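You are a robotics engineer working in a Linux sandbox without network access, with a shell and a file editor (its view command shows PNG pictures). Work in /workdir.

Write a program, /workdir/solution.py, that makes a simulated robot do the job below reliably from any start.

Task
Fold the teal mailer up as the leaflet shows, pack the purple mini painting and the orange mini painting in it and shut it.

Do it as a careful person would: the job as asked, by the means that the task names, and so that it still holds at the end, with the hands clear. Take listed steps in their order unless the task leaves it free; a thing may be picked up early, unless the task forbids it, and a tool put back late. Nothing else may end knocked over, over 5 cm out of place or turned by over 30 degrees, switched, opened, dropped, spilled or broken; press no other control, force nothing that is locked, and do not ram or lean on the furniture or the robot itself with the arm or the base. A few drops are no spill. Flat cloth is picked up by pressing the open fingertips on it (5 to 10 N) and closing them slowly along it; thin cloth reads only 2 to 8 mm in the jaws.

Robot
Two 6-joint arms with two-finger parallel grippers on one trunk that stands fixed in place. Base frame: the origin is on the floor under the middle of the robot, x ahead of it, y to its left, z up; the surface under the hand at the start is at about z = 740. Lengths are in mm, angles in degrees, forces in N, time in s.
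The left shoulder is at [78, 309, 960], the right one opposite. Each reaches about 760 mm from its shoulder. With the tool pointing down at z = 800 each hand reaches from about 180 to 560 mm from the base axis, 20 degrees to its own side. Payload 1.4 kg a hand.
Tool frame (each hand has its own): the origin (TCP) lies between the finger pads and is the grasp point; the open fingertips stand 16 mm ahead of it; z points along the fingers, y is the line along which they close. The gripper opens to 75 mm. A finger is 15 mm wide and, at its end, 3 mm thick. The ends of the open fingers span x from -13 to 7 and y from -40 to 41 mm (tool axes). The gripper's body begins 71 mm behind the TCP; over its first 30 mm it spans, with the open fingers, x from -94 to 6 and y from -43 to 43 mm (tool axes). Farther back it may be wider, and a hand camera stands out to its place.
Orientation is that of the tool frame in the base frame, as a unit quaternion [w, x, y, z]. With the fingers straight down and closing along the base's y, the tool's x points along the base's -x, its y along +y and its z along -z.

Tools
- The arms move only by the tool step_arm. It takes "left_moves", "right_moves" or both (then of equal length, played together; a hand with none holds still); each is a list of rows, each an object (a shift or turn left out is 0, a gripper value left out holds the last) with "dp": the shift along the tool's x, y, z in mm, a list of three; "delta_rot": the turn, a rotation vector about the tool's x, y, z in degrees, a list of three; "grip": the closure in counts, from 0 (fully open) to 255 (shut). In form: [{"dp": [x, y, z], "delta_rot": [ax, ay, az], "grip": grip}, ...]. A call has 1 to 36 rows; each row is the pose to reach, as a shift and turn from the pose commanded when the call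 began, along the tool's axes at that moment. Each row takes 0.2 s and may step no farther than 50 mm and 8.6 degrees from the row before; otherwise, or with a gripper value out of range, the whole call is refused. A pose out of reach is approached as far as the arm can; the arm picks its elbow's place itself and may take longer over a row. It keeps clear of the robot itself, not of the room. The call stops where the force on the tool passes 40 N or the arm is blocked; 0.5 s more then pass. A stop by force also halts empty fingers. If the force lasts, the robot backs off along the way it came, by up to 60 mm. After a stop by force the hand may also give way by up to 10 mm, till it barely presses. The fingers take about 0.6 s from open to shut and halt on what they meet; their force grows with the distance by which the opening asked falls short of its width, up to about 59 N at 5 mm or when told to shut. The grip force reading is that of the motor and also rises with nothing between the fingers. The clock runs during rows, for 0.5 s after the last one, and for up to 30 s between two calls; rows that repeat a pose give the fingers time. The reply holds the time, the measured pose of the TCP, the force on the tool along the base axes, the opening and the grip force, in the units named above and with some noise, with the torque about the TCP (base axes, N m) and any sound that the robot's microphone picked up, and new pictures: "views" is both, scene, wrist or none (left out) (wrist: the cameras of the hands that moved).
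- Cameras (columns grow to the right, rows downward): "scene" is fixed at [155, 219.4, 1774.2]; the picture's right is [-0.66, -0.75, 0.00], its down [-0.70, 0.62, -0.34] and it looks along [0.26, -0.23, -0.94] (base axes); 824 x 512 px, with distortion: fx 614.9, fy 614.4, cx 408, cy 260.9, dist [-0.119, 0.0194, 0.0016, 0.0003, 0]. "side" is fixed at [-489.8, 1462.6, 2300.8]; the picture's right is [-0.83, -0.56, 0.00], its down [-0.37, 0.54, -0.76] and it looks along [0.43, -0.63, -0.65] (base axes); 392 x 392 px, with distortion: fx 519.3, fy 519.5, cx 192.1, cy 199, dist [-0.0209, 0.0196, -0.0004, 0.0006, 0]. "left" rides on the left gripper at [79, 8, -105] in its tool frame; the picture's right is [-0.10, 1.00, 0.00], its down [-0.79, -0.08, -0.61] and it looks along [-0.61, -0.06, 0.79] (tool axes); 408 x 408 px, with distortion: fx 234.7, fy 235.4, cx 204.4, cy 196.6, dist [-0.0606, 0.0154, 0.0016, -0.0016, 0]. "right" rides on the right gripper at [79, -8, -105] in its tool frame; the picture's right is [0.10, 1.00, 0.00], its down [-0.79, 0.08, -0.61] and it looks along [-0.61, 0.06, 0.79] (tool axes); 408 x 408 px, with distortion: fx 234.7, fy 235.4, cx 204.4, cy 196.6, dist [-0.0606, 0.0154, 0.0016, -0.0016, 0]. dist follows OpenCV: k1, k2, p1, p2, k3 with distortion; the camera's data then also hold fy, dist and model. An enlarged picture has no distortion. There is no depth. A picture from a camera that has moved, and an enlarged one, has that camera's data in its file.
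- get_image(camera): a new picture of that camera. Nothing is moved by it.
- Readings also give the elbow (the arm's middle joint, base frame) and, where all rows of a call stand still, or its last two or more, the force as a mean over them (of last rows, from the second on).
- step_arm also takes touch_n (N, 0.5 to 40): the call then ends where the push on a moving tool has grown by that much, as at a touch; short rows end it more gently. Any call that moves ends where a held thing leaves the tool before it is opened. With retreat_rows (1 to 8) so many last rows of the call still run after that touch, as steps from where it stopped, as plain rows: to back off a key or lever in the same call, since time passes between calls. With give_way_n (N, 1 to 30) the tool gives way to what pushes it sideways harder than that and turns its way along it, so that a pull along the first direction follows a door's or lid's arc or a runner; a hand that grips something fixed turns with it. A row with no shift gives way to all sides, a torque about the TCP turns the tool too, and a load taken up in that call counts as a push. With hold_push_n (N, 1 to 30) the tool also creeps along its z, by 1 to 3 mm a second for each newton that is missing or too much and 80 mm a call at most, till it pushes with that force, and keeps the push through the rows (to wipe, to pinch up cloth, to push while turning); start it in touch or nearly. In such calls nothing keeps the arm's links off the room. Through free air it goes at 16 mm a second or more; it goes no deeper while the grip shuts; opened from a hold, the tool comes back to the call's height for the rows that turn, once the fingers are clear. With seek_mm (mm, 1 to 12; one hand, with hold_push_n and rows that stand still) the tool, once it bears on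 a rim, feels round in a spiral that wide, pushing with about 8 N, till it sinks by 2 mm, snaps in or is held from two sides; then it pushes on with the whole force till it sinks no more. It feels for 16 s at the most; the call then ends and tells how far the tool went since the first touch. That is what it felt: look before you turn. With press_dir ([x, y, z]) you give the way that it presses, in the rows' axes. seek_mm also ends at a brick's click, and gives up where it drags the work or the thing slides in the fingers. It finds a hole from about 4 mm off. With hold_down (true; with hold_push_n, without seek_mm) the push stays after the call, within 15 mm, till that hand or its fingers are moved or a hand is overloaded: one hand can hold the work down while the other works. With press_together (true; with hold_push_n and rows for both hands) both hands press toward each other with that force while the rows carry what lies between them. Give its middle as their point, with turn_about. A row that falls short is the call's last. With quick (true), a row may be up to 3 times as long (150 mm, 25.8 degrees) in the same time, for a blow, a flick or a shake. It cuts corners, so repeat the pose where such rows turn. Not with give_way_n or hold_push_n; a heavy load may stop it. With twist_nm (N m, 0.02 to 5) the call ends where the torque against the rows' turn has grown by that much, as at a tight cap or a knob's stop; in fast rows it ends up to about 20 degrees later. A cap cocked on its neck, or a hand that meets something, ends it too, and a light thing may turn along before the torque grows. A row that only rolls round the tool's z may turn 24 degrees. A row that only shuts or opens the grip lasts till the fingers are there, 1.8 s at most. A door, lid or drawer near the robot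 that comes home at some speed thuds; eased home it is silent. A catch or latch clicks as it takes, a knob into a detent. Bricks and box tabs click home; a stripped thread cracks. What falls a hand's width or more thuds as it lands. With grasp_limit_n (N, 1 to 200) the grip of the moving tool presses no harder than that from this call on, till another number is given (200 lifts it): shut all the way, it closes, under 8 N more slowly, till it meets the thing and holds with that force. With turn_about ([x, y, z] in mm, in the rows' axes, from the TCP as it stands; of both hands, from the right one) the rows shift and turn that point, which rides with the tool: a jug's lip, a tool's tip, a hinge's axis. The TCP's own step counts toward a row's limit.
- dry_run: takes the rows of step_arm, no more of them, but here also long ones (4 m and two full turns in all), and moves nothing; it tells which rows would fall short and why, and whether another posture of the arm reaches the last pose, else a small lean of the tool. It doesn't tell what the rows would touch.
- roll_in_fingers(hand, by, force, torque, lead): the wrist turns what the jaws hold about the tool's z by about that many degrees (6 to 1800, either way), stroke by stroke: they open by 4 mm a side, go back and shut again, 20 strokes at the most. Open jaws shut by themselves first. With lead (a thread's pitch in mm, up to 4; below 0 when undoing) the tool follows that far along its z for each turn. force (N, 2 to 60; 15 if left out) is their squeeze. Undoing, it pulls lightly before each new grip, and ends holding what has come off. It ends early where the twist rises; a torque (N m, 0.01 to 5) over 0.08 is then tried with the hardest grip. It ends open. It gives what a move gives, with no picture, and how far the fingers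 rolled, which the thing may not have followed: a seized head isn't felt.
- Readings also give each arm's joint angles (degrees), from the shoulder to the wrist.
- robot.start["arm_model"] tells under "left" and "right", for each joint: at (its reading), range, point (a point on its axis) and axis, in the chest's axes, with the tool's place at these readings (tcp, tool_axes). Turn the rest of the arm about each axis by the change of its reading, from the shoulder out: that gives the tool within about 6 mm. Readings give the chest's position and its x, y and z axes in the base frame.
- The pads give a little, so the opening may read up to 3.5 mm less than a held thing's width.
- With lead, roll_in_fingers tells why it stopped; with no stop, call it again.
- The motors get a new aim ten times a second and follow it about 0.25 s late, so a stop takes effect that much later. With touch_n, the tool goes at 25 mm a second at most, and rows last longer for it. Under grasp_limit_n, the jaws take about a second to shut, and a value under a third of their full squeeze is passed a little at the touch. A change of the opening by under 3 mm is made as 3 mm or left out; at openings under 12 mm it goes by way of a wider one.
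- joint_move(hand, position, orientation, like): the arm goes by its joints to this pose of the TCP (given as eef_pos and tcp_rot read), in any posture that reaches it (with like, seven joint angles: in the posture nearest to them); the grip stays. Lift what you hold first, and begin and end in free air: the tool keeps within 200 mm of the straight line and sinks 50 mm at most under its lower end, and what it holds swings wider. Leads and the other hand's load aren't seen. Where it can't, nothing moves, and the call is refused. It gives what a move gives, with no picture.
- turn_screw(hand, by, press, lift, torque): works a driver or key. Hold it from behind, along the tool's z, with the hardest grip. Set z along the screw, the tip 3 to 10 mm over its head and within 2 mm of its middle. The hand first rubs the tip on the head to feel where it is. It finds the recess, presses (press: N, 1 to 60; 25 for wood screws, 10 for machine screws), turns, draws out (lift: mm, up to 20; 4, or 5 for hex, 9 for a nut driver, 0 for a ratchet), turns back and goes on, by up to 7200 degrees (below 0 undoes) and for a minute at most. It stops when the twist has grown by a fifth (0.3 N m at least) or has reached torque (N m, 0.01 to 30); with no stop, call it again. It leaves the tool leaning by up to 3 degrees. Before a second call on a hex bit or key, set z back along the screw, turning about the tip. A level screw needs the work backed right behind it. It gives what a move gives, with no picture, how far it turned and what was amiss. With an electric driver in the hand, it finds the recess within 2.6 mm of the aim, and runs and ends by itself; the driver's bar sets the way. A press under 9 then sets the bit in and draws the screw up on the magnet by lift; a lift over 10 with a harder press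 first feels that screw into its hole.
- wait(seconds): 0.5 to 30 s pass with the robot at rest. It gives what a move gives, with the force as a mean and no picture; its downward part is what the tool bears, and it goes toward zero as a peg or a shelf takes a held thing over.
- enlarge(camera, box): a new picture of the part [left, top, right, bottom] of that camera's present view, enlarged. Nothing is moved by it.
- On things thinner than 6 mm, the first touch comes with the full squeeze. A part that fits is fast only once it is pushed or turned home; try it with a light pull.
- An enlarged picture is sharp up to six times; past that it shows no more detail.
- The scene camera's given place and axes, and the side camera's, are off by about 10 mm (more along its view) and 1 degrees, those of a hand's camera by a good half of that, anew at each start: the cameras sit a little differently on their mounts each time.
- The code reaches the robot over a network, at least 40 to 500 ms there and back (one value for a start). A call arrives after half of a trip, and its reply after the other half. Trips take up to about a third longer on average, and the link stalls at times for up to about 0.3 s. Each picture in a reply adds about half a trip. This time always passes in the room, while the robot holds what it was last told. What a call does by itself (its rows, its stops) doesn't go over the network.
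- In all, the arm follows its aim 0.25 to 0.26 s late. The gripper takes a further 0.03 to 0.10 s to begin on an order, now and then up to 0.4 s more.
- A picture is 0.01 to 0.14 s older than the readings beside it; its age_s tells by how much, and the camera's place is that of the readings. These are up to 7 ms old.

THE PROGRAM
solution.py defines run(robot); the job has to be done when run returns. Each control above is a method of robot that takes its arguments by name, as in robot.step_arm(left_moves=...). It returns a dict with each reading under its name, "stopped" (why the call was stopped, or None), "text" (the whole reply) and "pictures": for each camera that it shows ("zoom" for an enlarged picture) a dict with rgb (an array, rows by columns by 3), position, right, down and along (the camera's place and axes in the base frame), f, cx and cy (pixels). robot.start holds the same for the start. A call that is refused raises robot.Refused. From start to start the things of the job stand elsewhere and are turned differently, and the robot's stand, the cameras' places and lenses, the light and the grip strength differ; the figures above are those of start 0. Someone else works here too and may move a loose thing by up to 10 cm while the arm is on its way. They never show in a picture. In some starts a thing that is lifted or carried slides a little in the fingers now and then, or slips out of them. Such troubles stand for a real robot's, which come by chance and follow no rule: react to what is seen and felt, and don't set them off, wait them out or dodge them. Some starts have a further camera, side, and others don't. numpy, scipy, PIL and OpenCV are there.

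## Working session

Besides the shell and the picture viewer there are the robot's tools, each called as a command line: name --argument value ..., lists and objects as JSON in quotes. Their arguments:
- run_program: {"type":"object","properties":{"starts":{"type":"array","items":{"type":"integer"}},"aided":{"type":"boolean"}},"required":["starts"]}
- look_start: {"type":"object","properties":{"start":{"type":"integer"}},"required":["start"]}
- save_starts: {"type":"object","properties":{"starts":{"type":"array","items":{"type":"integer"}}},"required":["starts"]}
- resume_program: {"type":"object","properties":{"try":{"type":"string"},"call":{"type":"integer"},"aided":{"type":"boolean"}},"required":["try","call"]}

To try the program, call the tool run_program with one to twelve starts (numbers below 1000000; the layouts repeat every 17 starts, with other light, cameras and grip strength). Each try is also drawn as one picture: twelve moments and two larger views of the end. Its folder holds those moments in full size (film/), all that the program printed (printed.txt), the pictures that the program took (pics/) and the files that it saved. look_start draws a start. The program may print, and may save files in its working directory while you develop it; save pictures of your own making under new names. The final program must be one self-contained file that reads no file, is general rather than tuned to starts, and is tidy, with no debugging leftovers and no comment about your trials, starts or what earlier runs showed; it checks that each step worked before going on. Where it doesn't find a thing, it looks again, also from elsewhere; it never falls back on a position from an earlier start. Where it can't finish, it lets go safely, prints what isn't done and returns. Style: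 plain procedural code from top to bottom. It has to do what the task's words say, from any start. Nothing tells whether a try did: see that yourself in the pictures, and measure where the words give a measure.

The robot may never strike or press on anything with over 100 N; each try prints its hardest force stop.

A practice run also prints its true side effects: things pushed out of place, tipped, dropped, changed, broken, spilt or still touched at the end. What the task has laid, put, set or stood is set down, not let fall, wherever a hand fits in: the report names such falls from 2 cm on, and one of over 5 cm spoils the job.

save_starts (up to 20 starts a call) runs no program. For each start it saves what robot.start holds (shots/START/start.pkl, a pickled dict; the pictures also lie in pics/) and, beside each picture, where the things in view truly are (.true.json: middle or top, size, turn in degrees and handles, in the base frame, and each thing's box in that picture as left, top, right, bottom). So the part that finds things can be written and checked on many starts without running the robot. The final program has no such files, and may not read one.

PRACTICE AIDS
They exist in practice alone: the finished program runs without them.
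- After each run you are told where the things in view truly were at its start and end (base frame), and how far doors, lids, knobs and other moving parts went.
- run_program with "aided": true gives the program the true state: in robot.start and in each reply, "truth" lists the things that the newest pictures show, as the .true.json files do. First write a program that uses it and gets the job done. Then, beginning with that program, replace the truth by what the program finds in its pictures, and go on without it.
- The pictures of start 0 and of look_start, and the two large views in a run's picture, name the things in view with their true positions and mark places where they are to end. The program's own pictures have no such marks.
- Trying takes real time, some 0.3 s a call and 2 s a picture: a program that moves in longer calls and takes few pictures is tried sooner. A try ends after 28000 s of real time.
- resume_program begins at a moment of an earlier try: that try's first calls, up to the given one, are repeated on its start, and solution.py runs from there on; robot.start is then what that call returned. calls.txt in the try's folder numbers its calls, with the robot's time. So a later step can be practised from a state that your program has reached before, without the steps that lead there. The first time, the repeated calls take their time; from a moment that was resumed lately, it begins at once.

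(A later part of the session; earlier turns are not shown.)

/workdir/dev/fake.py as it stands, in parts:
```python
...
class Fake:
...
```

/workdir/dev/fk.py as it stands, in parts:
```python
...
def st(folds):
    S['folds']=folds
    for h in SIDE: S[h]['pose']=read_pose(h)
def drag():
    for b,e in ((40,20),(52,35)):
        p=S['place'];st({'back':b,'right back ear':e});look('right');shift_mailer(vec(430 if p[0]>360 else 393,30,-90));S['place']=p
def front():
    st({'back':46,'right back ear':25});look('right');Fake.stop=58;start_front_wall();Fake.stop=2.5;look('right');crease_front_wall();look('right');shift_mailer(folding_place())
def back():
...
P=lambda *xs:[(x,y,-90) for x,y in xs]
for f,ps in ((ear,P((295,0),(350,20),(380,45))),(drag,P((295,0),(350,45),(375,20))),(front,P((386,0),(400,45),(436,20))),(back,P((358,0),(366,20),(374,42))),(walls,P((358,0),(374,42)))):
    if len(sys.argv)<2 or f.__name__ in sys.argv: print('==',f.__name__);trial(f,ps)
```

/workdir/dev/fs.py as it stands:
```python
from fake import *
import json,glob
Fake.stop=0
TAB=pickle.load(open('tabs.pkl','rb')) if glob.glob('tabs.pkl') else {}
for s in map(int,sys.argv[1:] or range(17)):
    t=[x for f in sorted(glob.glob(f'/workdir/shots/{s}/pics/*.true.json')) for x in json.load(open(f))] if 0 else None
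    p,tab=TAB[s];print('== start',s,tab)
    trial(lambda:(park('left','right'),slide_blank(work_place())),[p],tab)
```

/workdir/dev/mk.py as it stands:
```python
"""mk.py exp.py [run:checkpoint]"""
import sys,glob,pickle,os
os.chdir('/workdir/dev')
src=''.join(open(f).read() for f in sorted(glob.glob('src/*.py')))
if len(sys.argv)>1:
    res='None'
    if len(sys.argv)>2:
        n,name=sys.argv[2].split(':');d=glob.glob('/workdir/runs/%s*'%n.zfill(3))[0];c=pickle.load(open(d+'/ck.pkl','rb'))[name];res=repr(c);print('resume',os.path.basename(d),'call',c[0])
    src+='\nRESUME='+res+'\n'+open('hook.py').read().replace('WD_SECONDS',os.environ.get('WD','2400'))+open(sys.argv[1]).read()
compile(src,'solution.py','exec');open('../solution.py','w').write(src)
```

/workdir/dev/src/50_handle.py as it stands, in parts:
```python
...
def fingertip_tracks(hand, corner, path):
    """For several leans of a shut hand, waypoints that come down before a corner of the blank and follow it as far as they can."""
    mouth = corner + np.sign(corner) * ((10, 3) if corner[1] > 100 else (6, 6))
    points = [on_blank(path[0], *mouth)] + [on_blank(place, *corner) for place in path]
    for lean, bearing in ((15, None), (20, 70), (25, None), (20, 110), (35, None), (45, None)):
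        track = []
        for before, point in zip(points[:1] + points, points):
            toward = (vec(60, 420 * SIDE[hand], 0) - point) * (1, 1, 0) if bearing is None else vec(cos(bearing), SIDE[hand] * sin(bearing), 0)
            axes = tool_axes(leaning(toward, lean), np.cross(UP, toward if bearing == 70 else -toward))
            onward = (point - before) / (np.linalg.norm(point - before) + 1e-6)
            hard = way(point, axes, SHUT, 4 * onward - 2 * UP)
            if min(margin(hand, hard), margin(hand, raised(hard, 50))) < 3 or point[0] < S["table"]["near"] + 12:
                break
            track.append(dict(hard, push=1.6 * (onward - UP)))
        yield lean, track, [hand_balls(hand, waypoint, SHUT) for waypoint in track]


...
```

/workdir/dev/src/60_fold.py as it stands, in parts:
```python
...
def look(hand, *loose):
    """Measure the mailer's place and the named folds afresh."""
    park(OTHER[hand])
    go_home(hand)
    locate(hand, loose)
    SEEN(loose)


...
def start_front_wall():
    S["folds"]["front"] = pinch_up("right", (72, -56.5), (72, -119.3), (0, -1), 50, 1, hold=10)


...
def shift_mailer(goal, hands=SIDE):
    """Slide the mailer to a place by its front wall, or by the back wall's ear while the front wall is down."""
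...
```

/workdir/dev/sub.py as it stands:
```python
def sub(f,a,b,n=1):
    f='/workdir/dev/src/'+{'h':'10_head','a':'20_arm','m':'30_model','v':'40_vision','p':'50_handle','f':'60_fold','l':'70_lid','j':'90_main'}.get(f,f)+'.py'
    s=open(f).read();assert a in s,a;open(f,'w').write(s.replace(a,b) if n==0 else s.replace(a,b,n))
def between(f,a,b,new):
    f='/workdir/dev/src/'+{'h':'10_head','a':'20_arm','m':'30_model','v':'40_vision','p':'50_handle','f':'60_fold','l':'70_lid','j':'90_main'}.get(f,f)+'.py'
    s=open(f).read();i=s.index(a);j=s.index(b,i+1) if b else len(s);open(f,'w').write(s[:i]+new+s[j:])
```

```bash
cd /workdir/dev; rm -f ../solution.py; python3 - <<'EOF'
from sub import *
sub('p',"((15, None), (20, 70), (25, None), (20, 110), (35, None), (45, None))","((15, None), (20, 70), (20, 110), (22, 25), (25, None), (35, None), (38, 20), (45, None))")
sub('p',"toward if bearing == 70 else -toward","toward if bearing and bearing < 90 else -toward")
EOF
time python3 fs.py 2>&1 | cut -c1-260
```

```text
== start 0 {'near': 220.0, 'far': 750.0, 'right': -585.0}
  slide from [412.  61. -79.] to [350.  20. -90.]
  plan [(array([-150.,  -70.,    0.]), 15, 14), (array([150.,  70.,   0.]), 15, 14)]
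  slide from [350.  20. -90.] to [350.  20. -90.]
[412.  61. -79.] 
== start 1 {'near': 145.0, 'far': 665.0, 'right': -525.0}
  slide from [ 335.  201. -132.] to [350.  20. -90.]
  plan [(array([-150.,  -70.,    0.]), 15, 14), (array([150.,  70.,   0.]), 15, 14)]
  slide from [350.  20. -90.] to [350.  20. -90.]
[ 335.  201. -132.] 
== start 2 {'near': 210.0, 'far': 565.0, 'right': -410.0}
  slide from [400. 217. -26.] to [290.  25. -90.]
  plan [(array([-150.,   70.,    0.]), 20, 8), (array([150., -70.,   0.]), 35, 8)]
  slide from [284. 117. -58.] to [290.  25. -90.]
  plan [(array([-110.,  126.,    0.]), 15, 14), (array([110., 126.,   0.]), 20, 14)]
  slide from [290.  25. -90.] to [290.  25. -90.]
[400. 217. -26.] 
== start 3 {'near': 95.0, 'far': 625.0, 'right': -500.0}
  slide from [ 306.  155. -166.] to [330.  20. -90.]
  plan [(array([-150.,  -70.,    0.]), 15, 12), (array([110., 126.,   0.]), 22, 12)]
  slide from [ 320.   46. -103.] to [330.  20. -90.]
  plan [(array([-110.,  126.,    0.]), 15, 14), (array([110., 126.,   0.]), 15, 14)]
  slide from [330.  20. -90.] to [330.  20. -90.]
[ 306.  155. -166.] arm - steer<slide_blank -8 ; arm - slide_blank 5 
== start 4 {'near': 160.0, 'far': 690.0, 'right': -545.0}
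  slide from [316.  67. -66.] to [350.  20. -90.]
  plan [(array([-150.,   70.,    0.]), 15, 14), (array([150., -70.,   0.]), 15, 14)]
  slide from [350.  20. -90.] to [350.  20. -90.]
[316.  67. -66.] 
== start 5 {'near': 155.0, 'far': 675.0, 'right': -565.0}
  slide from [280.  42. -84.] to [350.  20. -90.]
  plan [(array([-150.,   70.,    0.]), 15, 14), (array([150., -70.,   0.]), 20, 14)]
  slide from [350.  20. -90.] to [350.  20. -90.]
[280.  42. -84.] 
== start 6 {'near': 275.0, 'far': 795.0, 'right': -480.0}
  slide from [454. 139.  49.] to [355.  20. -90.]
  plan [(array([150.,  70.,   0.]), 15, 5), (array([-150.,  -70.,    0.]), 15, 5)]
  slide from [425.  83.  14.] to [355.  20. -90.]
  plan [(array([-110.,  126.,    0.]), 15, 12), (array([150., -70.,   0.]), 35, 12)]
  slide from [358.  23. -73.] to [355.  20. -90.]
  plan [(array([-150.,   70.,    0.]), 15, 14), (array([150., -70.,   0.]), 15, 14)]
  slide from [355.  20. -90.] to [355.  20. -90.]
[454. 139.  49.] 
== start 7 {'near': 190.0, 'far': 750.0, 'right': -425.0}
  slide from [ 323.  199. -108.] to [350.  20. -90.]
  plan [(array([-110.,  126.,    0.]), 15, 14), (array([110., 126.,   0.]), 15, 14)]
  slide from [350.  20. -90.] to [350.  20. -90.]
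[ 323.  199. -108.] arm - steer<slide_blank -4 ; arm - slide_blank 7 
== start 8 {'near': 185.0, 'far': 660.0, 'right': -445.0}
  slide from [337. 148. -81.] to [350.  20. -90.]
  plan [(array([-150.,   70.,    0.]), 15, 14), (array([150., -70.,   0.]), 15, 14)]
  slide from [350.  20. -90.] to [350.  20. -90.]
[337. 148. -81.] 
== start 9 {'near': 200.0, 'far': 680.0, 'right': -445.0}
  slide from [358. 193. -69.] to [350.  20. -90.]
  plan [(array([-150.,   70.,    0.]), 15, 14), (array([150., -70.,   0.]), 15, 14)]
  slide from [350.  20. -90.] to [350.  20. -90.]
[358. 193. -69.] 
== start 10 {'near': 135.0, 'far': 725.0, 'right': -525.0}
  slide from [380.  -3. -65.] to [350.  20. -90.]
  plan [(array([-150.,  -70.,    0.]), 15, 14), (array([150.,  70.,   0.]), 15, 14)]
  slide from [350.  20. -90.] to [350.  20. -90.]
[380.  -3. -65.] beam l slide_blank 5 
== start 11 {'near': 215.0, 'far': 730.0, 'right': -495.0}
  slide from [405.  61. -70.] to [350.  20. -90.]
  plan [(array([-150.,  -70.,    0.]), 15, 14), (array([150.,  70.,   0.]), 15, 14)]
  slide from [350.  20. -90.] to [350.  20. -90.]
[405.  61. -70.] 
== start 12 {'near': 165.0, 'far': 705.0, 'right': -500.0}
  slide from [307. 132. -55.] to [350.  20. -90.]
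  plan [(array([-110.,  126.,    0.]), 15, 14), (array([150., -70.,   0.]), 15, 14)]
  slide from [350.  20. -90.] to [350.  20. -90.]
[307. 132. -55.] 
== start 13 {'near': 215.0, 'far': 745.0, 'right': -540.0}
  slide from [ 406.  162. -101.] to [350.  20. -90.]
  plan [(array([-150.,  -70.,    0.]), 15, 14), (array([150.,  70.,   0.]), 15, 14)]
  slide from [350.  20. -90.] to [350.  20. -90.]
[ 406.  162. -101.] 
== start 14 {'near': 170.0, 'far': 630.0, 'right': -430.0}
  slide from [352. 299. -97.] to [335.  20. -90.]
  plan [(array([-150.,   70.,    0.]), 15, 14), (array([150., -70.,   0.]), 15, 14)]
  slide from [335.  20. -90.] to [335.  20. -90.]
[352. 299. -97.] 
== start 15 {'near': 275.0, 'far': 820.0, 'right': -575.0}
  slide from [416.  43. -92.] to [355.  20. -90.]
  plan [(array([-150.,  -70.,    0.]), 15, 14), (array([150.,  70.,   0.]), 15, 14)]
  slide from [355.  20. -90.] to [355.  20. -90.]
[416.  43. -92.] 
== start 16 {'near': 250.0, 'far': 815.0, 'right': -445.0}
  slide from [494.  83.  12.] to [350.  20. -90.]
  plan [(array([110., 126.,   0.]), 20, 7), (array([-150.,  -70.,    0.]), 22, 7)]
  slide from [422.  41. -30.] to [350.  20. -90.]
  plan [(array([-150.,   70.,    0.]), 15, 14), (array([150., -70.,   0.]), 15, 14)]
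  slide from [350.  20. -90.] to [350.  20. -90.]
[494.  83.  12.] 
real	0m24.184s
user	0m24.297s
sys	0m0.040s
```

```bash
cd /workdir/dev; python3 - <<'EOF'
s=open('fk.py').read()
s=s.replace("(front,P((386,0),(400,45),(436,20)))","(front,[(383,0,-85),(390,20,-81),(397,42,-77),(410,20,-81)])")
s=s.replace("(ear,P((295,0),(350,20),(380,45)))","(ear,[(276,5,-85),(276,45,-95),(350,20,-90),(364,0,-85),(364,42,-95)])")
s=s.replace("shift_mailer(vec(430 if p[0]>360 else 393,30,-90))","shift_mailer(vec(403 if p[0]>340 else 390,20,-81))")
s=s.replace("st({'back':46,'right back ear':25});look('right');Fake.stop=58;start_front_wall();Fake.stop=2.5;","st({'back':46,'right back ear':25});look('right');Fake.stop=58;start_front_wall();Fake.stop=2.5;")
open('fk.py','w').write(s)
EOF
time python3 fk.py 2>&1 | cut -c1-400; echo "" > x0.py; WD=20000 python3 mk.py x0.py
```

```text
== ear
(276, 5, -85) arm - travel<hold_down 2 ; arm - sweep<stand_back_wall -8 ; arm - stand_back_wall<ear 3 
(276, 45, -95) beam l hold_down<stand_back_wall -3 ; arm - sweep<stand_back_wall -3 ; arm - stand_back_wall<ear 7 ; beam l let_up<stand_back_wall 0 
(350, 20, -90) arm - sweep<stand_back_wall -10 ; arm - stand_back_wall<ear 2 
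(364, 0, -85) arm - sweep<stand_back_wall -13 ; arm - stand_back_wall<ear -1 
(364, 42, -95) arm - sweep<stand_back_wall -7 ; arm - stand_back_wall<ear 3 
== drag
(295, 0, -90) 
(350, 45, -90) 
(375, 20, -90) 
== front
(383, 0, -85) 
(390, 20, -81) 
(397, 42, -77) 
(410, 20, -81) 
== back
(358, 0, -90) 
(366, 20, -90) 
(374, 42, -90) 
== walls
(358, 0, -90) beam r seat_tabs<roll_side 4 
(374, 42, -90) 
real	0m13.058s
user	0m13.188s
sys	0m0.038s
```

run_program --starts '[0,1,3,4,5,6,7,9,10,11,14,16]' --aided true

```text
start 0: the program ran to its end; ended at 730 s after 359 calls; force stops 0; side effects: none; picture: runs/076_start0/film.png
truly, at the start (base frame, mm): teal mailer middle [412.0, 61.0, 741.0], turned -79.0 degrees; purple mini painting middle [296.0, -256.0, 749.0], turned 50.0 degrees; teal mailer inside top [416.0, 62.0, 743.0], turned -79.0 degrees; orange mini painting middle [457.0, -276.0, 749.0], turned -26.0 degrees; teal mailer right inner wall middle [448.0, -125.0, 741.0], turned to 0.0 degrees (shut 90.0, open 0.0); teal mailer right front ear middle [348.0, -64.0, 741.0], turned to -0.0 degrees (shut 90.0, open 0.0); teal mailer right wall top middle [442.0, -91.0, 741.0], turned to 0.0 degrees (shut 90.0, open 0.0); teal mailer right outer wall middle [435.0, -57.0, 741.0], turned to -0.0 degrees (shut 90.0, open 0.0); teal mailer left inner wall middle [376.0, 246.0, 741.0], turned to 0.0 degrees (shut 90.0, open 0.0); teal mailer right back ear middle [518.0, -30.0, 741.0], turned to 0.0 degrees (shut 90.0, open 0.0); teal mailer front wall middle [326.0, 44.0, 741.0], turned to 0.0 degrees (shut 90.0, open 0.0); teal mailer left wall top middle [382.0, 213.0, 741.0], turned to 0.0 degrees (shut 90.0, open 0.0);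 teal mailer left outer wall middle [389.0, 179.0, 741.0], turned to -0.0 degrees (shut 90.0, open 0.0); teal mailer back wall middle [498.0, 78.0, 741.0], turned to -0.0 degrees (shut 90.0, open 0.0); teal mailer left back ear middle [476.0, 185.0, 741.0], turned to 0.0 degrees (shut 90.0, open 0.0); teal mailer right lid wing middle [603.0, -4.0, 741.0], turned to 0.0 degrees (shut 90.0, open 0.0)
truly, at the end (base frame, mm): teal mailer middle [399.0, 20.0, 741.0], turned -77.0 degrees; purple mini painting middle [287.0, -336.0, 749.0], turned 0.0 degrees; teal mailer inside top [403.0, 21.0, 743.0], turned -77.0 degrees; orange mini painting middle [518.0, -336.0, 749.0], turned 0.0 degrees; teal mailer right front ear middle [362.0, -98.0, 774.0], turned to 33.2 degrees (shut 90.0, open 0.0); teal mailer left inner wall middle [356.0, 204.0, 742.0], turned to -0.0 degrees (shut 90.0, open 0.0); teal mailer left wall top middle [363.0, 170.0, 742.0], turned to -0.0 degrees (shut 90.0, open 0.0); teal mailer right inner wall middle [443.0, -164.0, 742.0], turned to 0.0 degrees (shut 90.0, open 0.0); teal mailer right wall top middle [435.0, -131.0, 742.0], turned to 0.2 degrees (shut 90.0, open 0.0); teal mailer left front ear middle [302.0, 109.0, 766.0], turned to 0.9 degrees (shut 90.0, open 0.0); teal mailer right outer wall middle [427.0, -97.0, 742.0], turned to 0.0 degrees (shut 90.0, open 0.0); teal mailer left outer wall middle [371.0, 136.0, 742.0], turned to 0.1 degrees (shut 90.0, open 0.0); teal mailer left lid wing middle [513.0, 150.0, 825.0], turned to 0.1 degrees (shut 90.0, open 0.0); teal mailer left back ear middle [450.0, 145.0, 763.0], turned to 0.1 degrees (shut 90.0, open 0.0); teal mailer front wall middle [326.0, 2.0, 767.0], turned to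 53.4 degrees (shut 90.0, open 0.0); teal mailer right back ear middle [493.0, -69.0, 770.0], turned to 22.4 degrees (shut 90.0, open 0.0)
truly, parts that move: teal mailer right inner wall turns from 90 (shut) to 0 (open) degrees: 0 at the start, 0 to 0 on the way, 0 at the end; teal mailer right front ear turns from 90 (shut) to 0 (open) degrees: -0 at the start, -0 to 63.8 on the way, 33.2 at the end; teal mailer right wall top turns from 90 (shut) to 0 (open) degrees: 0 at the start, 0 to 0.2 on the way, 0.2 at the end; teal mailer right outer wall turns from 90 (shut) to 0 (open) degrees: -0 at the start, -0 to 0.1 on the way, 0 at the end; teal mailer left inner wall turns from 90 (shut) to 0 (open) degrees: 0 at the start, 0 to 0 on the way, -0 at the end; teal mailer right back ear turns from 90 (shut) to 0 (open) degrees: 0 at the start, 0 to 42.7 on the way, 22.4 at the end; teal mailer front wall turns from 90 (shut) to 0 (open) degrees: 0 at the start, 0 to 94.5 on the way, 53.4 at the end; teal mailer left wall top turns from 90 (shut) to 0 (open) degrees: 0 at the start, 0 to 0 on the way, -0 at the end
trying again, as the left hand missed the card
trying again, as the left hand missed the card
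stopped, as the left hand missed the card

start 1: the program ran to its end; ended at 849 s after 386 calls; force stops 0; side effects: none; picture: runs/076_start1/film.png
truly, at the start (base frame, mm): teal mailer middle [335.0, 201.0, 741.0], turned -132.0 degrees; purple mini painting middle [255.0, -224.0, 749.0], turned 115.0 degrees; teal mailer inside top [338.0, 198.0, 743.0], turned -132.0 degrees; orange mini painting middle [385.0, -144.0, 749.0], turned 16.0 degrees; teal mailer right lid wing middle [396.0, 9.0, 741.0], turned to 0.0 degrees (shut 90.0, open 0.0); teal mailer right back ear middle [325.0, 61.0, 741.0], turned to 0.0 degrees (shut 90.0, open 0.0); teal mailer right outer wall middle [254.0, 112.0, 741.0], turned to -0.0 degrees (shut 90.0, open 0.0); teal mailer right inner wall middle [207.0, 61.0, 741.0], turned to 0.0 degrees (shut 90.0, open 0.0); teal mailer right wall top middle [230.0, 86.0, 741.0], turned to 0.0 degrees (shut 90.0, open 0.0); teal mailer back wall middle [400.0, 141.0, 741.0], turned to -0.0 degrees (shut 90.0, open 0.0); teal mailer right front ear middle [197.0, 178.0, 741.0], turned to -0.0 degrees (shut 90.0, open 0.0); teal mailer front wall middle [270.0, 260.0, 741.0], turned to 0.0 degrees (shut 90.0, open 0.0); teal mailer lid middle [464.0, 83.0, 741.0], turned to -0.0 degrees (shut 90.0, open 0.0); teal mailer tuck flap middle [525.0, 27.0, 741.0], turned to -0.0 degrees (shut 90.0, open 0.0); teal mailer left outer wall middle [416.0, 289.0, 741.0], turned to -0.0 degrees (shut 90.0, open 0.0); teal mailer left back ear middle [473.0, 223.0, 741.0], turned to 0.0 degrees (shut 90.0, open 0.0)
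truly, at the end (base frame, mm): teal mailer middle [388.0, 21.0, 741.0], turned -77.0 degrees; purple mini painting middle [282.0, -328.0, 749.0], turned 180.0 degrees; teal mailer inside top [392.0, 22.0, 743.0], turned -77.0 degrees; orange mini painting middle [525.0, -328.0, 749.0], turned 0.0 degrees; teal mailer right front ear middle [351.0, -96.0, 774.0], turned to 35.8 degrees (shut 90.0, open 0.0); teal mailer left inner wall middle [344.0, 205.0, 742.0], turned to -0.0 degrees (shut 90.0, open 0.0); teal mailer right inner wall middle [432.0, -163.0, 742.0], turned to 0.0 degrees (shut 90.0, open 0.0); teal mailer left wall top middle [352.0, 172.0, 742.0], turned to 0.1 degrees (shut 90.0, open 0.0); teal mailer right wall top middle [424.0, -129.0, 742.0], turned to 0.1 degrees (shut 90.0, open 0.0); teal mailer left front ear middle [290.0, 111.0, 766.0], turned to 0.3 degrees (shut 90.0, open 0.0); teal mailer right outer wall middle [416.0, -95.0, 742.0], turned to 0.0 degrees (shut 90.0, open 0.0); teal mailer left outer wall middle [360.0, 138.0, 742.0], turned to 0.1 degrees (shut 90.0, open 0.0); teal mailer left lid wing middle [497.0, 151.0, 828.0], turned to 0.1 degrees (shut 90.0, open 0.0); teal mailer left back ear middle [437.0, 146.0, 764.0], turned to 0.2 degrees (shut 90.0, open 0.0); teal mailer front wall middle [315.0, 4.0, 767.0], turned to 53.7 degrees (shut 90.0, open 0.0); teal mailer right back ear middle [480.0, -67.0, 771.0], turned to 25.8 degrees (shut 90.0, open 0.0)
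truly, parts that move: teal mailer right lid wing turns from 90 (shut) to 0 (open) degrees: 0 at the start, -11.4 to 0.1 on the way, -1.2 at the end; teal mailer right back ear turns from 90 (shut) to 0 (open) degrees: 0 at the start, 0 to 48.7 on the way, 25.8 at the end; teal mailer right outer wall turns from 90 (shut) to 0 (open) degrees: -0 at the start, -0 to 0.2 on the way, 0 at the end; teal mailer right inner wall turns from 90 (shut) to 0 (open) degrees: 0 at the start, 0 to 0 on the way, 0 at the end; teal mailer right wall top turns from 90 (shut) to 0 (open) degrees: 0 at the start, 0 to 0.1 on the way, 0.1 at the end; teal mailer back wall turns from 90 (shut) to 0 (open) degrees: -0 at the start, -0.8 to 95.3 on the way, 47.3 at the end; teal mailer right front ear turns from 90 (shut) to 0 (open) degrees: -0 at the start, -0 to 67.4 on the way, 35.8 at the end; teal mailer front wall turns from 90 (shut) to 0 (open) degrees: 0 at the start, 0 to 94.2 on the way, 53.7 at the end
trying again, as the left hand missed the card
trying again, as the left hand missed the card
stopped, as the left hand missed the card

start 3: the program ran to its end; ended at 599 s after 345 calls; force stops 0; side effects: none; picture: runs/076_start3/film.png
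truly, at the start (base frame, mm): teal mailer middle [306.0, 155.0, 741.0], turned -166.0 degrees; purple mini painting middle [208.0, -163.0, 749.0], turned -17.0 degrees; teal mailer inside top [307.0, 152.0, 743.0], turned -166.0 degrees; orange mini painting middle [463.0, -170.0, 749.0], turned 66.0 degrees; teal mailer back wall middle [328.0, 70.0, 741.0], turned to -0.0 degrees (shut 90.0, open 0.0); teal mailer tuck flap middle [370.0, -94.0, 741.0], turned to -0.0 degrees (shut 90.0, open 0.0); teal mailer right lid wing middle [252.0, -39.0, 741.0], turned to 0.0 degrees (shut 90.0, open 0.0); teal mailer front wall middle [284.0, 240.0, 741.0], turned to 0.0 degrees (shut 90.0, open 0.0); teal mailer lid middle [349.0, -14.0, 741.0], turned to -0.0 degrees (shut 90.0, open 0.0); teal mailer left outer wall middle [422.0, 185.0, 741.0], turned to -0.0 degrees (shut 90.0, open 0.0); teal mailer right outer wall middle [190.0, 126.0, 741.0], turned to -0.0 degrees (shut 90.0, open 0.0); teal mailer left back ear middle [434.0, 99.0, 741.0], turned to 0.0 degrees (shut 90.0, open 0.0); teal mailer right back ear middle [221.0, 44.0, 741.0], turned to 0.0 degrees (shut 90.0, open 0.0); teal mailer left wall top middle [456.0, 194.0, 741.0], turned to 0.0 degrees (shut 90.0, open 0.0); teal mailer left front ear middle [391.0, 267.0, 741.0], turned to -0.0 degrees (shut 90.0, open 0.0); teal mailer right front ear middle [178.0, 212.0, 741.0], turned to -0.0 degrees (shut 90.0, open 0.0)
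truly, at the end (base frame, mm): teal mailer middle [400.0, 12.0, 741.0], turned -81.0 degrees; purple mini painting middle [285.0, -339.0, 749.0], turned -3.0 degrees; teal mailer inside top [404.0, 12.0, 743.0], turned -81.0 degrees; orange mini painting middle [515.0, -350.0, 749.0], turned -3.0 degrees; teal mailer right front ear middle [353.0, -103.0, 774.0], turned to 33.6 degrees (shut 90.0, open 0.0); teal mailer left inner wall middle [370.0, 198.0, 742.0], turned to -0.0 degrees (shut 90.0, open 0.0); teal mailer right inner wall middle [431.0, -175.0, 742.0], turned to -0.0 degrees (shut 90.0, open 0.0); teal mailer left wall top middle [375.0, 164.0, 742.0], turned to 0.1 degrees (shut 90.0, open 0.0); teal mailer right wall top middle [426.0, -141.0, 742.0], turned to 0.1 degrees (shut 90.0, open 0.0); teal mailer left front ear middle [308.0, 108.0, 765.0], turned to 0.1 degrees (shut 90.0, open 0.0); teal mailer right outer wall middle [420.0, -107.0, 742.0], turned to 0.0 degrees (shut 90.0, open 0.0); teal mailer left outer wall middle [381.0, 130.0, 742.0], turned to 0.1 degrees (shut 90.0, open 0.0); teal mailer left back ear middle [459.0, 133.0, 763.0], turned to 0.1 degrees (shut 90.0, open 0.0); teal mailer left lid wing middle [522.0, 133.0, 826.0], turned to 0.2 degrees (shut 90.0, open 0.0); teal mailer right back ear middle [488.0, -84.0, 769.0], turned to 20.8 degrees (shut 90.0, open 0.0); teal mailer front wall middle [325.0, -1.0, 765.0], turned to 50.2 degrees (shut 90.0, open 0.0)
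truly, parts that move: teal mailer back wall turns from 90 (shut) to 0 (open) degrees: -0 at the start, -0.8 to 95.5 on the way, 45.5 at the end; teal mailer tuck flap turns from 90 (shut) to 0 (open) degrees: -0 at the start, -1.3 to -0 on the way, -1.3 at the end; teal mailer right lid wing turns from 90 (shut) to 0 (open) degrees: 0 at the start, -17.3 to 0.1 on the way, -4.1 at the end; teal mailer front wall turns from 90 (shut) to 0 (open) degrees: 0 at the start, 0 to 94.4 on the way, 50.2 at the end; teal mailer lid turns from 90 (shut) to 0 (open) degrees: -0 at the start, -4.3 to 1.1 on the way, -0.1 at the end; teal mailer left outer wall turns from 90 (shut) to 0 (open) degrees: -0 at the start, -0 to 0.1 on the way, 0.1 at the end; teal mailer right outer wall turns from 90 (shut) to 0 (open) degrees: -0 at the start, -0 to 2.6 on the way, 0 at the end; teal mailer left back ear turns from 90 (shut) to 0 (open) degrees: 0 at the start, 0 to 0.1 on the way, 0.1 at the end
trying again, as the right hand missed the card
trying again, as the right hand missed the card
stopped, as the right hand missed the card

start 4: the program ran to its end; ended at 724 s after 365 calls; force stops 0; side effects: none; picture: runs/076_start4/film.png
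truly, at the start (base frame, mm): teal mailer middle [316.0, 67.0, 741.0], turned -66.0 degrees; purple mini painting middle [338.0, -314.0, 749.0], turned -49.0 degrees; teal mailer inside top [320.0, 69.0, 743.0], turned -66.0 degrees; orange mini painting middle [482.0, -229.0, 749.0], turned 84.0 degrees; teal mailer front wall middle [236.0, 32.0, 741.0], turned to 0.0 degrees (shut 90.0, open 0.0); teal mailer right front ear middle [280.0, -68.0, 741.0], turned to -0.0 degrees (shut 90.0, open 0.0); teal mailer left front ear middle [193.0, 133.0, 741.0], turned to -0.0 degrees (shut 90.0, open 0.0); teal mailer right outer wall middle [364.0, -43.0, 741.0], turned to -0.0 degrees (shut 90.0, open 0.0); teal mailer left outer wall middle [268.0, 177.0, 741.0], turned to -0.0 degrees (shut 90.0, open 0.0); teal mailer back wall middle [397.0, 103.0, 741.0], turned to -0.0 degrees (shut 90.0, open 0.0); teal mailer right wall top middle [378.0, -75.0, 741.0], turned to 0.0 degrees (shut 90.0, open 0.0); teal mailer left wall top middle [254.0, 209.0, 741.0], turned to 0.0 degrees (shut 90.0, open 0.0); teal mailer right back ear middle [439.0, 1.0, 741.0], turned to 0.0 degrees (shut 90.0, open 0.0); teal mailer right inner wall middle [392.0, -106.0, 741.0], turned to 0.0 degrees (shut 90.0, open 0.0); teal mailer left back ear middle [351.0, 203.0, 741.0], turned to 0.0 degrees (shut 90.0, open 0.0); teal mailer left inner wall middle [240.0, 241.0, 741.0], turned to 0.0 degrees (shut 90.0, open 0.0)
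truly, at the end (base frame, mm): teal mailer middle [401.0, 25.0, 741.0], turned -78.0 degrees; purple mini painting middle [295.0, -329.0, 749.0], turned 2.0 degrees; teal mailer inside top [405.0, 26.0, 743.0], turned -78.0 degrees; orange mini painting middle [532.0, -326.0, 749.0], turned 1.0 degrees; teal mailer right front ear middle [363.0, -91.0, 774.0], turned to 35.0 degrees (shut 90.0, open 0.0); teal mailer left inner wall middle [362.0, 210.0, 742.0], turned to -0.0 degrees (shut 90.0, open 0.0); teal mailer right inner wall middle [441.0, -160.0, 742.0], turned to -0.0 degrees (shut 90.0, open 0.0); teal mailer left wall top middle [369.0, 176.0, 742.0], turned to -0.0 degrees (shut 90.0, open 0.0); teal mailer right wall top middle [434.0, -126.0, 742.0], turned to 0.1 degrees (shut 90.0, open 0.0); teal mailer left front ear middle [306.0, 117.0, 766.0], turned to 0.2 degrees (shut 90.0, open 0.0); teal mailer right outer wall middle [427.0, -92.0, 742.0], turned to 0.0 degrees (shut 90.0, open 0.0); teal mailer left outer wall middle [376.0, 142.0, 742.0], turned to 0.1 degrees (shut 90.0, open 0.0); teal mailer left lid wing middle [514.0, 152.0, 829.0], turned to 0.1 degrees (shut 90.0, open 0.0); teal mailer left back ear middle [454.0, 149.0, 764.0], turned to 0.1 degrees (shut 90.0, open 0.0); teal mailer front wall middle [328.0, 9.0, 767.0], turned to 54.4 degrees (shut 90.0, open 0.0); teal mailer right back ear middle [495.0, -67.0, 768.0], turned to 16.4 degrees (shut 90.0, open 0.0)
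truly, parts that move: teal mailer front wall turns from 90 (shut) to 0 (open) degrees: 0 at the start, 0 to 94.3 on the way, 54.4 at the end; teal mailer right front ear turns from 90 (shut) to 0 (open) degrees: -0 at the start, -0 to 66.7 on the way, 35 at the end; teal mailer left front ear turns from 90 (shut) to 0 (open) degrees: -0 at the start, -0 to 0.2 on the way, 0.2 at the end; teal mailer right outer wall turns from 90 (shut) to 0 (open) degrees: -0 at the start, -0 to 1.5 on the way, 0 at the end; teal mailer left outer wall turns from 90 (shut) to 0 (open) degrees: -0 at the start, -0 to 0.2 on the way, 0.1 at the end; teal mailer back wall turns from 90 (shut) to 0 (open) degrees: -0 at the start, -0.3 to 96.8 on the way, 47.3 at the end; teal mailer right wall top turns from 90 (shut) to 0 (open) degrees: 0 at the start, 0 to 0.1 on the way, 0.1 at the end; teal mailer left wall top turns from 90 (shut) to 0 (open) degrees: 0 at the start, 0 to 0 on the way, -0 at the end
trying again, as the left hand missed the card
trying again, as the left hand missed the card
stopped, as the left hand missed the card

start 5: the program ran to its end; ended at 795 s after 388 calls; force stops 0; side effects: none; picture: runs/076_start5/film.png
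truly, at the start (base frame, mm): teal mailer middle [280.0, 42.0, 741.0], turned -84.0 degrees; purple mini painting middle [244.0, -334.0, 749.0], turned 78.0 degrees; teal mailer inside top [284.0, 42.0, 743.0], turned -84.0 degrees; orange mini painting middle [521.0, -201.0, 749.0], turned 18.0 degrees; teal mailer back wall middle [368.0, 51.0, 741.0], turned to -0.0 degrees (shut 90.0, open 0.0); teal mailer left back ear middle [355.0, 160.0, 741.0], turned to 0.0 degrees (shut 90.0, open 0.0); teal mailer right inner wall middle [301.0, -146.0, 741.0], turned to 0.0 degrees (shut 90.0, open 0.0); teal mailer left outer wall middle [267.0, 161.0, 741.0], turned to -0.0 degrees (shut 90.0, open 0.0); teal mailer lid middle [454.0, 60.0, 741.0], turned to -0.0 degrees (shut 90.0, open 0.0); teal mailer left wall top middle [264.0, 196.0, 741.0], turned to 0.0 degrees (shut 90.0, open 0.0); teal mailer right wall top middle [297.0, -112.0, 741.0], turned to 0.0 degrees (shut 90.0, open 0.0); teal mailer left lid wing middle [443.0, 160.0, 741.0], turned to 0.0 degrees (shut 90.0, open 0.0); teal mailer right back ear middle [378.0, -58.0, 741.0], turned to 0.0 degrees (shut 90.0, open 0.0); teal mailer front wall middle [193.0, 32.0, 741.0], turned to 0.0 degrees (shut 90.0, open 0.0); teal mailer left front ear middle [182.0, 142.0, 741.0], turned to -0.0 degrees (shut 90.0, open 0.0); teal mailer right outer wall middle [293.0, -78.0, 741.0], turned to -0.0 degrees (shut 90.0, open 0.0)
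truly, at the end (base frame, mm): teal mailer middle [398.0, 10.0, 741.0], turned -79.0 degrees; purple mini painting middle [271.0, -341.0, 749.0], turned -1.0 degrees; teal mailer inside top [402.0, 11.0, 743.0], turned -79.0 degrees; orange mini painting middle [514.0, -348.0, 749.0], turned -2.0 degrees; teal mailer right front ear middle [357.0, -106.0, 774.0], turned to 33.6 degrees (shut 90.0, open 0.0); teal mailer left inner wall middle [362.0, 196.0, 742.0], turned to -0.0 degrees (shut 90.0, open 0.0); teal mailer left wall top middle [368.0, 162.0, 742.0], turned to -0.0 degrees (shut 90.0, open 0.0); teal mailer right inner wall middle [435.0, -175.0, 742.0], turned to 0.1 degrees (shut 90.0, open 0.0); teal mailer left front ear middle [304.0, 104.0, 766.0], turned to 0.2 degrees (shut 90.0, open 0.0); teal mailer right wall top middle [428.0, -142.0, 742.0], turned to 0.1 degrees (shut 90.0, open 0.0); teal mailer left outer wall middle [375.0, 128.0, 742.0], turned to 0.2 degrees (shut 90.0, open 0.0); teal mailer right outer wall middle [421.0, -107.0, 742.0], turned to 0.0 degrees (shut 90.0, open 0.0); teal mailer left lid wing middle [513.0, 135.0, 828.0], turned to 0.0 degrees (shut 90.0, open 0.0); teal mailer left back ear middle [453.0, 133.0, 764.0], turned to 0.1 degrees (shut 90.0, open 0.0); teal mailer front wall middle [325.0, -4.0, 767.0], turned to 53.9 degrees (shut 90.0, open 0.0); teal mailer right back ear middle [487.0, -82.0, 770.0], turned to 23.4 degrees (shut 90.0, open 0.0)
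truly, parts that move: teal mailer back wall turns from 90 (shut) to 0 (open) degrees: -0 at the start, -0.1 to 95.3 on the way, 47 at the end; teal mailer left back ear turns from 90 (shut) to 0 (open) degrees: 0 at the start, 0 to 0.1 on the way, 0.1 at the end; teal mailer right inner wall turns from 90 (shut) to 0 (open) degrees: 0 at the start, 0 to 0.1 on the way, 0.1 at the end; teal mailer left outer wall turns from 90 (shut) to 0 (open) degrees: -0 at the start, -0 to 0.3 on the way, 0.2 at the end; teal mailer lid turns from 90 (shut) to 0 (open) degrees: -0 at the start, -2.9 to 0.4 on the way, 0.1 at the end; teal mailer left wall top turns from 90 (shut) to 0 (open) degrees: 0 at the start, 0 to 0 on the way, -0 at the end; teal mailer right wall top turns from 90 (shut) to 0 (open) degrees: 0 at the start, -0.1 to 0.1 on the way, 0.1 at the end; teal mailer left lid wing turns from 90 (shut) to 0 (open) degrees: 0 at the start, 0 to 0 on the way, 0 at the end
trying again, as the right hand missed the card
trying again, as the right hand missed the card
stopped, as the right hand missed the card

start 6: the program ran to its end; ended at 728 s after 434 calls; force stops 0; side effects: none; picture: runs/076_start6/film.png
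truly, at the start (base frame, mm): teal mailer middle [454.0, 139.0, 741.0], turned 49.0 degrees; purple mini painting middle [551.0, -137.0, 749.0], turned 64.0 degrees; teal mailer inside top [451.0, 141.0, 743.0], turned 49.0 degrees; orange mini painting middle [407.0, -123.0, 749.0], turned 76.0 degrees; teal mailer left inner wall middle [330.0, -4.0, 741.0], turned to 0.0 degrees (shut 90.0, open 0.0); teal mailer left wall top middle [352.0, 22.0, 741.0], turned to 0.0 degrees (shut 90.0, open 0.0); teal mailer left back ear middle [317.0, 113.0, 741.0], turned to 0.0 degrees (shut 90.0, open 0.0); teal mailer left lid wing middle [257.0, 178.0, 741.0], turned to 0.0 degrees (shut 90.0, open 0.0); teal mailer left front ear middle [447.0, -1.0, 741.0], turned to -0.0 degrees (shut 90.0, open 0.0); teal mailer left outer wall middle [375.0, 48.0, 741.0], turned to -0.0 degrees (shut 90.0, open 0.0); teal mailer back wall middle [388.0, 197.0, 741.0], turned to -0.0 degrees (shut 90.0, open 0.0); teal mailer lid middle [323.0, 253.0, 741.0], turned to -0.0 degrees (shut 90.0, open 0.0); teal mailer tuck flap middle [260.0, 308.0, 741.0], turned to -0.0 degrees (shut 90.0, open 0.0); teal mailer right lid wing middle [388.0, 329.0, 741.0], turned to 0.0 degrees (shut 90.0, open 0.0); teal mailer right back ear middle [461.0, 279.0, 741.0], turned to 0.0 degrees (shut 90.0, open 0.0); teal mailer front wall middle [520.0, 81.0, 741.0], turned to 0.0 degrees (shut 90.0, open 0.0)
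truly, at the end (base frame, mm): teal mailer middle [410.0, 17.0, 741.0], turned -76.0 degrees; purple mini painting middle [330.0, -333.0, 749.0], turned -1.0 degrees; teal mailer inside top [414.0, 18.0, 743.0], turned -76.0 degrees; orange mini painting middle [524.0, -330.0, 749.0], turned 0.0 degrees; teal mailer right front ear middle [375.0, -101.0, 774.0], turned to 33.7 degrees (shut 90.0, open 0.0); teal mailer left inner wall middle [363.0, 200.0, 742.0], turned to -0.0 degrees (shut 90.0, open 0.0); teal mailer left wall top middle [371.0, 167.0, 742.0], turned to 0.0 degrees (shut 90.0, open 0.0); teal mailer right inner wall middle [457.0, -166.0, 742.0], turned to -0.0 degrees (shut 90.0, open 0.0); teal mailer right wall top middle [448.0, -133.0, 742.0], turned to 0.1 degrees (shut 90.0, open 0.0); teal mailer left front ear middle [311.0, 105.0, 766.0], turned to 0.3 degrees (shut 90.0, open 0.0); teal mailer left outer wall middle [380.0, 133.0, 742.0], turned to 0.3 degrees (shut 90.0, open 0.0); teal mailer right outer wall middle [439.0, -99.0, 742.0], turned to 0.0 degrees (shut 90.0, open 0.0); teal mailer left lid wing middle [520.0, 149.0, 826.0], turned to 0.1 degrees (shut 90.0, open 0.0); teal mailer left back ear middle [458.0, 143.0, 763.0], turned to 0.1 degrees (shut 90.0, open 0.0); teal mailer front wall middle [337.0, -1.0, 767.0], turned to 54.1 degrees (shut 90.0, open 0.0); teal mailer right back ear middle [508.0, -70.0, 768.0], turned to 14.9 degrees (shut 90.0, open 0.0)
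truly, parts that move: teal mailer left inner wall turns from 90 (shut) to 0 (open) degrees: 0 at the start, 0 to 0 on the way, -0 at the end; teal mailer left wall top turns from 90 (shut) to 0 (open) degrees: 0 at the start, 0 to 0 on the way, 0 at the end; teal mailer left back ear turns from 90 (shut) to 0 (open) degrees: 0 at the start, 0 to 0.2 on the way, 0.1 at the end; teal mailer left lid wing turns from 90 (shut) to 0 (open) degrees: 0 at the start, 0 to 0.1 on the way, 0.1 at the end; teal mailer left front ear turns from 90 (shut) to 0 (open) degrees: -0 at the start, -0.1 to 0.3 on the way, 0.3 at the end; teal mailer left outer wall turns from 90 (shut) to 0 (open) degrees: -0 at the start, -0 to 1 on the way, 0.3 at the end; teal mailer back wall turns from 90 (shut) to 0 (open) degrees: -0 at the start, -0.5 to 93.7 on the way, 45.5 at the end; teal mailer lid turns from 90 (shut) to 0 (open) degrees: -0 at the start, -3.5 to 1.3 on the way, 0 at the end
trying again, as the left hand missed the card
trying again, as the left hand missed the card
stopped, as the left hand missed the card

start 7: the program ran to its end; ended at 682 s after 381 calls; force stops 0; side effects: none; picture: runs/076_start7/film.png
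truly, at the start (base frame, mm): teal mailer middle [323.0, 199.0, 741.0], turned -108.0 degrees; purple mini painting middle [353.0, -182.0, 749.0], turned -9.0 degrees; teal mailer inside top [327.0, 198.0, 743.0], turned -108.0 degrees; orange mini painting middle [553.0, -90.0, 749.0], turned 62.0 degrees; teal mailer front wall middle [239.0, 225.0, 741.0], turned to 0.0 degrees (shut 90.0, open 0.0); teal mailer left outer wall middle [359.0, 313.0, 741.0], turned to -0.0 degrees (shut 90.0, open 0.0); teal mailer left front ear middle [274.0, 330.0, 741.0], turned to -0.0 degrees (shut 90.0, open 0.0); teal mailer back wall middle [407.0, 172.0, 741.0], turned to -0.0 degrees (shut 90.0, open 0.0); teal mailer left wall top middle [370.0, 346.0, 741.0], turned to 0.0 degrees (shut 90.0, open 0.0); teal mailer left back ear middle [439.0, 277.0, 741.0], turned to 0.0 degrees (shut 90.0, open 0.0); teal mailer right inner wall middle [265.0, 19.0, 741.0], turned to 0.0 degrees (shut 90.0, open 0.0); teal mailer right outer wall middle [286.0, 84.0, 741.0], turned to -0.0 degrees (shut 90.0, open 0.0); teal mailer left inner wall middle [380.0, 379.0, 741.0], turned to 0.0 degrees (shut 90.0, open 0.0); teal mailer right front ear middle [207.0, 120.0, 741.0], turned to -0.0 degrees (shut 90.0, open 0.0); teal mailer right wall top middle [276.0, 51.0, 741.0], turned to 0.0 degrees (shut 90.0, open 0.0); teal mailer right back ear middle [372.0, 68.0, 741.0], turned to 0.0 degrees (shut 90.0, open 0.0)
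truly, at the end (base frame, mm): teal mailer middle [394.0, 20.0, 741.0], turned -76.0 degrees; purple mini painting middle [276.0, -331.0, 749.0], turned -1.0 degrees; teal mailer inside top [398.0, 21.0, 743.0], turned -76.0 degrees; orange mini painting middle [514.0, -332.0, 749.0], turned -1.0 degrees; teal mailer right front ear middle [355.0, -98.0, 773.0], turned to 34.8 degrees (shut 90.0, open 0.0); teal mailer left inner wall middle [350.0, 204.0, 742.0], turned to -0.0 degrees (shut 90.0, open 0.0); teal mailer right inner wall middle [439.0, -164.0, 742.0], turned to 0.0 degrees (shut 90.0, open 0.0); teal mailer left wall top middle [358.0, 170.0, 742.0], turned to -0.0 degrees (shut 90.0, open 0.0); teal mailer right wall top middle [431.0, -131.0, 742.0], turned to 0.3 degrees (shut 90.0, open 0.0); teal mailer left front ear middle [294.0, 109.0, 764.0], turned to 0.2 degrees (shut 90.0, open 0.0); teal mailer right outer wall middle [423.0, -97.0, 742.0], turned to 0.0 degrees (shut 90.0, open 0.0); teal mailer left outer wall middle [366.0, 137.0, 742.0], turned to 0.1 degrees (shut 90.0, open 0.0); teal mailer left lid wing middle [503.0, 149.0, 829.0], turned to 0.1 degrees (shut 90.0, open 0.0); teal mailer left back ear middle [443.0, 145.0, 764.0], turned to 0.1 degrees (shut 90.0, open 0.0); teal mailer front wall middle [319.0, 2.0, 765.0], turned to 47.7 degrees (shut 90.0, open 0.0); teal mailer right back ear middle [487.0, -69.0, 771.0], turned to 24.2 degrees (shut 90.0, open 0.0)
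truly, parts that move: teal mailer front wall turns from 90 (shut) to 0 (open) degrees: 0 at the start, 0 to 94.3 on the way, 47.7 at the end; teal mailer left outer wall turns from 90 (shut) to 0 (open) degrees: -0 at the start, -0 to 0.2 on the way, 0.1 at the end; teal mailer left front ear turns from 90 (shut) to 0 (open) degrees: -0 at the start, -0 to 0.2 on the way, 0.2 at the end; teal mailer back wall turns from 90 (shut) to 0 (open) degrees: -0 at the start, -0.3 to 96.2 on the way, 47.7 at the end; teal mailer left wall top turns from 90 (shut) to 0 (open) degrees: 0 at the start, 0 to 0 on the way, -0 at the end; teal mailer left back ear turns from 90 (shut) to 0 (open) degrees: 0 at the start, 0 to 0.1 on the way, 0.1 at the end; teal mailer right inner wall turns from 90 (shut) to 0 (open) degrees: 0 at the start, 0 to 0 on the way, 0 at the end; teal mailer right outer wall turns from 90 (shut) to 0 (open) degrees: -0 at the start, -0.3 to 0.1 on the way, 0 at the end
trying again, as the left hand missed the card
trying again, as the left hand missed the card
stopped, as the left hand missed the card

start 9: the program ran to its end; ended at 665 s after 362 calls; force stops 0; side effects: none; picture: runs/076_start9/film.png
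truly, at the start (base frame, mm): teal mailer middle [358.0, 193.0, 741.0], turned -69.0 degrees; purple mini painting middle [413.0, -178.0, 749.0], turned -68.0 degrees; teal mailer inside top [362.0, 195.0, 743.0], turned -69.0 degrees; orange mini painting middle [555.0, -47.0, 749.0], turned -26.0 degrees; teal mailer front wall middle [276.0, 162.0, 741.0], turned to 0.0 degrees (shut 90.0, open 0.0); teal mailer back wall middle [441.0, 224.0, 741.0], turned to -0.0 degrees (shut 90.0, open 0.0); teal mailer left outer wall middle [316.0, 306.0, 741.0], turned to -0.0 degrees (shut 90.0, open 0.0); teal mailer left front ear middle [238.0, 265.0, 741.0], turned to -0.0 degrees (shut 90.0, open 0.0); teal mailer right outer wall middle [401.0, 81.0, 741.0], turned to -0.0 degrees (shut 90.0, open 0.0); teal mailer left back ear middle [400.0, 327.0, 741.0], turned to 0.0 degrees (shut 90.0, open 0.0); teal mailer right front ear middle [316.0, 60.0, 741.0], turned to -0.0 degrees (shut 90.0, open 0.0); teal mailer left wall top middle [303.0, 338.0, 741.0], turned to 0.0 degrees (shut 90.0, open 0.0); teal mailer right back ear middle [478.0, 121.0, 741.0], turned to 0.0 degrees (shut 90.0, open 0.0); teal mailer right wall top middle [413.0, 48.0, 741.0], turned to 0.0 degrees (shut 90.0, open 0.0); teal mailer left inner wall middle [291.0, 370.0, 741.0], turned to 0.0 degrees (shut 90.0, open 0.0); teal mailer lid middle [521.0, 255.0, 741.0], turned to -0.0 degrees (shut 90.0, open 0.0)
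truly, at the end (base frame, mm): teal mailer middle [397.0, 15.0, 741.0], turned -77.0 degrees; purple mini painting middle [284.0, -336.0, 749.0], turned -1.0 degrees; teal mailer inside top [400.0, 16.0, 743.0], turned -77.0 degrees; orange mini painting middle [510.0, -337.0, 749.0], turned 0.0 degrees; teal mailer right front ear middle [356.0, -103.0, 773.0], turned to 33.7 degrees (shut 90.0, open 0.0); teal mailer left inner wall middle [353.0, 200.0, 742.0], turned to -0.0 degrees (shut 90.0, open 0.0); teal mailer left wall top middle [361.0, 166.0, 742.0], turned to 0.1 degrees (shut 90.0, open 0.0); teal mailer right inner wall middle [440.0, -169.0, 742.0], turned to -0.0 degrees (shut 90.0, open 0.0); teal mailer right wall top middle [432.0, -135.0, 742.0], turned to 0.3 degrees (shut 90.0, open 0.0); teal mailer left front ear middle [297.0, 105.0, 764.0], turned to 0.2 degrees (shut 90.0, open 0.0); teal mailer right outer wall middle [424.0, -101.0, 742.0], turned to 0.0 degrees (shut 90.0, open 0.0); teal mailer left outer wall middle [369.0, 132.0, 742.0], turned to 0.1 degrees (shut 90.0, open 0.0); teal mailer left lid wing middle [505.0, 144.0, 830.0], turned to 0.1 degrees (shut 90.0, open 0.0); teal mailer left back ear middle [446.0, 140.0, 764.0], turned to 0.1 degrees (shut 90.0, open 0.0); teal mailer front wall middle [321.0, -2.0, 764.0], turned to 47.2 degrees (shut 90.0, open 0.0); teal mailer right back ear middle [491.0, -74.0, 769.0], turned to 17.1 degrees (shut 90.0, open 0.0)
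truly, parts that move: teal mailer front wall turns from 90 (shut) to 0 (open) degrees: 0 at the start, 0 to 94.5 on the way, 47.2 at the end; teal mailer back wall turns from 90 (shut) to 0 (open) degrees: -0 at the start, -0.5 to 97 on the way, 48.2 at the end; teal mailer left outer wall turns from 90 (shut) to 0 (open) degrees: -0 at the start, -0 to 0.2 on the way, 0.1 at the end; teal mailer left front ear turns from 90 (shut) to 0 (open) degrees: -0 at the start, -0 to 0.3 on the way, 0.2 at the end; teal mailer right outer wall turns from 90 (shut) to 0 (open) degrees: -0 at the start, -0 to 0.1 on the way, 0 at the end; teal mailer left back ear turns from 90 (shut) to 0 (open) degrees: 0 at the start, 0 to 0.2 on the way, 0.1 at the end; teal mailer right front ear turns from 90 (shut) to 0 (open) degrees: -0 at the start, -0 to 64.9 on the way, 33.7 at the end; teal mailer left wall top turns from 90 (shut) to 0 (open) degrees: 0 at the start, 0 to 0.1 on the way, 0.1 at the end
trying again, as the right hand missed the card
trying again, as the right hand missed the card
stopped, as the right hand missed the card

start 10: the program ran to its end; ended at 133 s after 101 calls; force stops 0; side effects: none; picture: runs/076_start10/film.png
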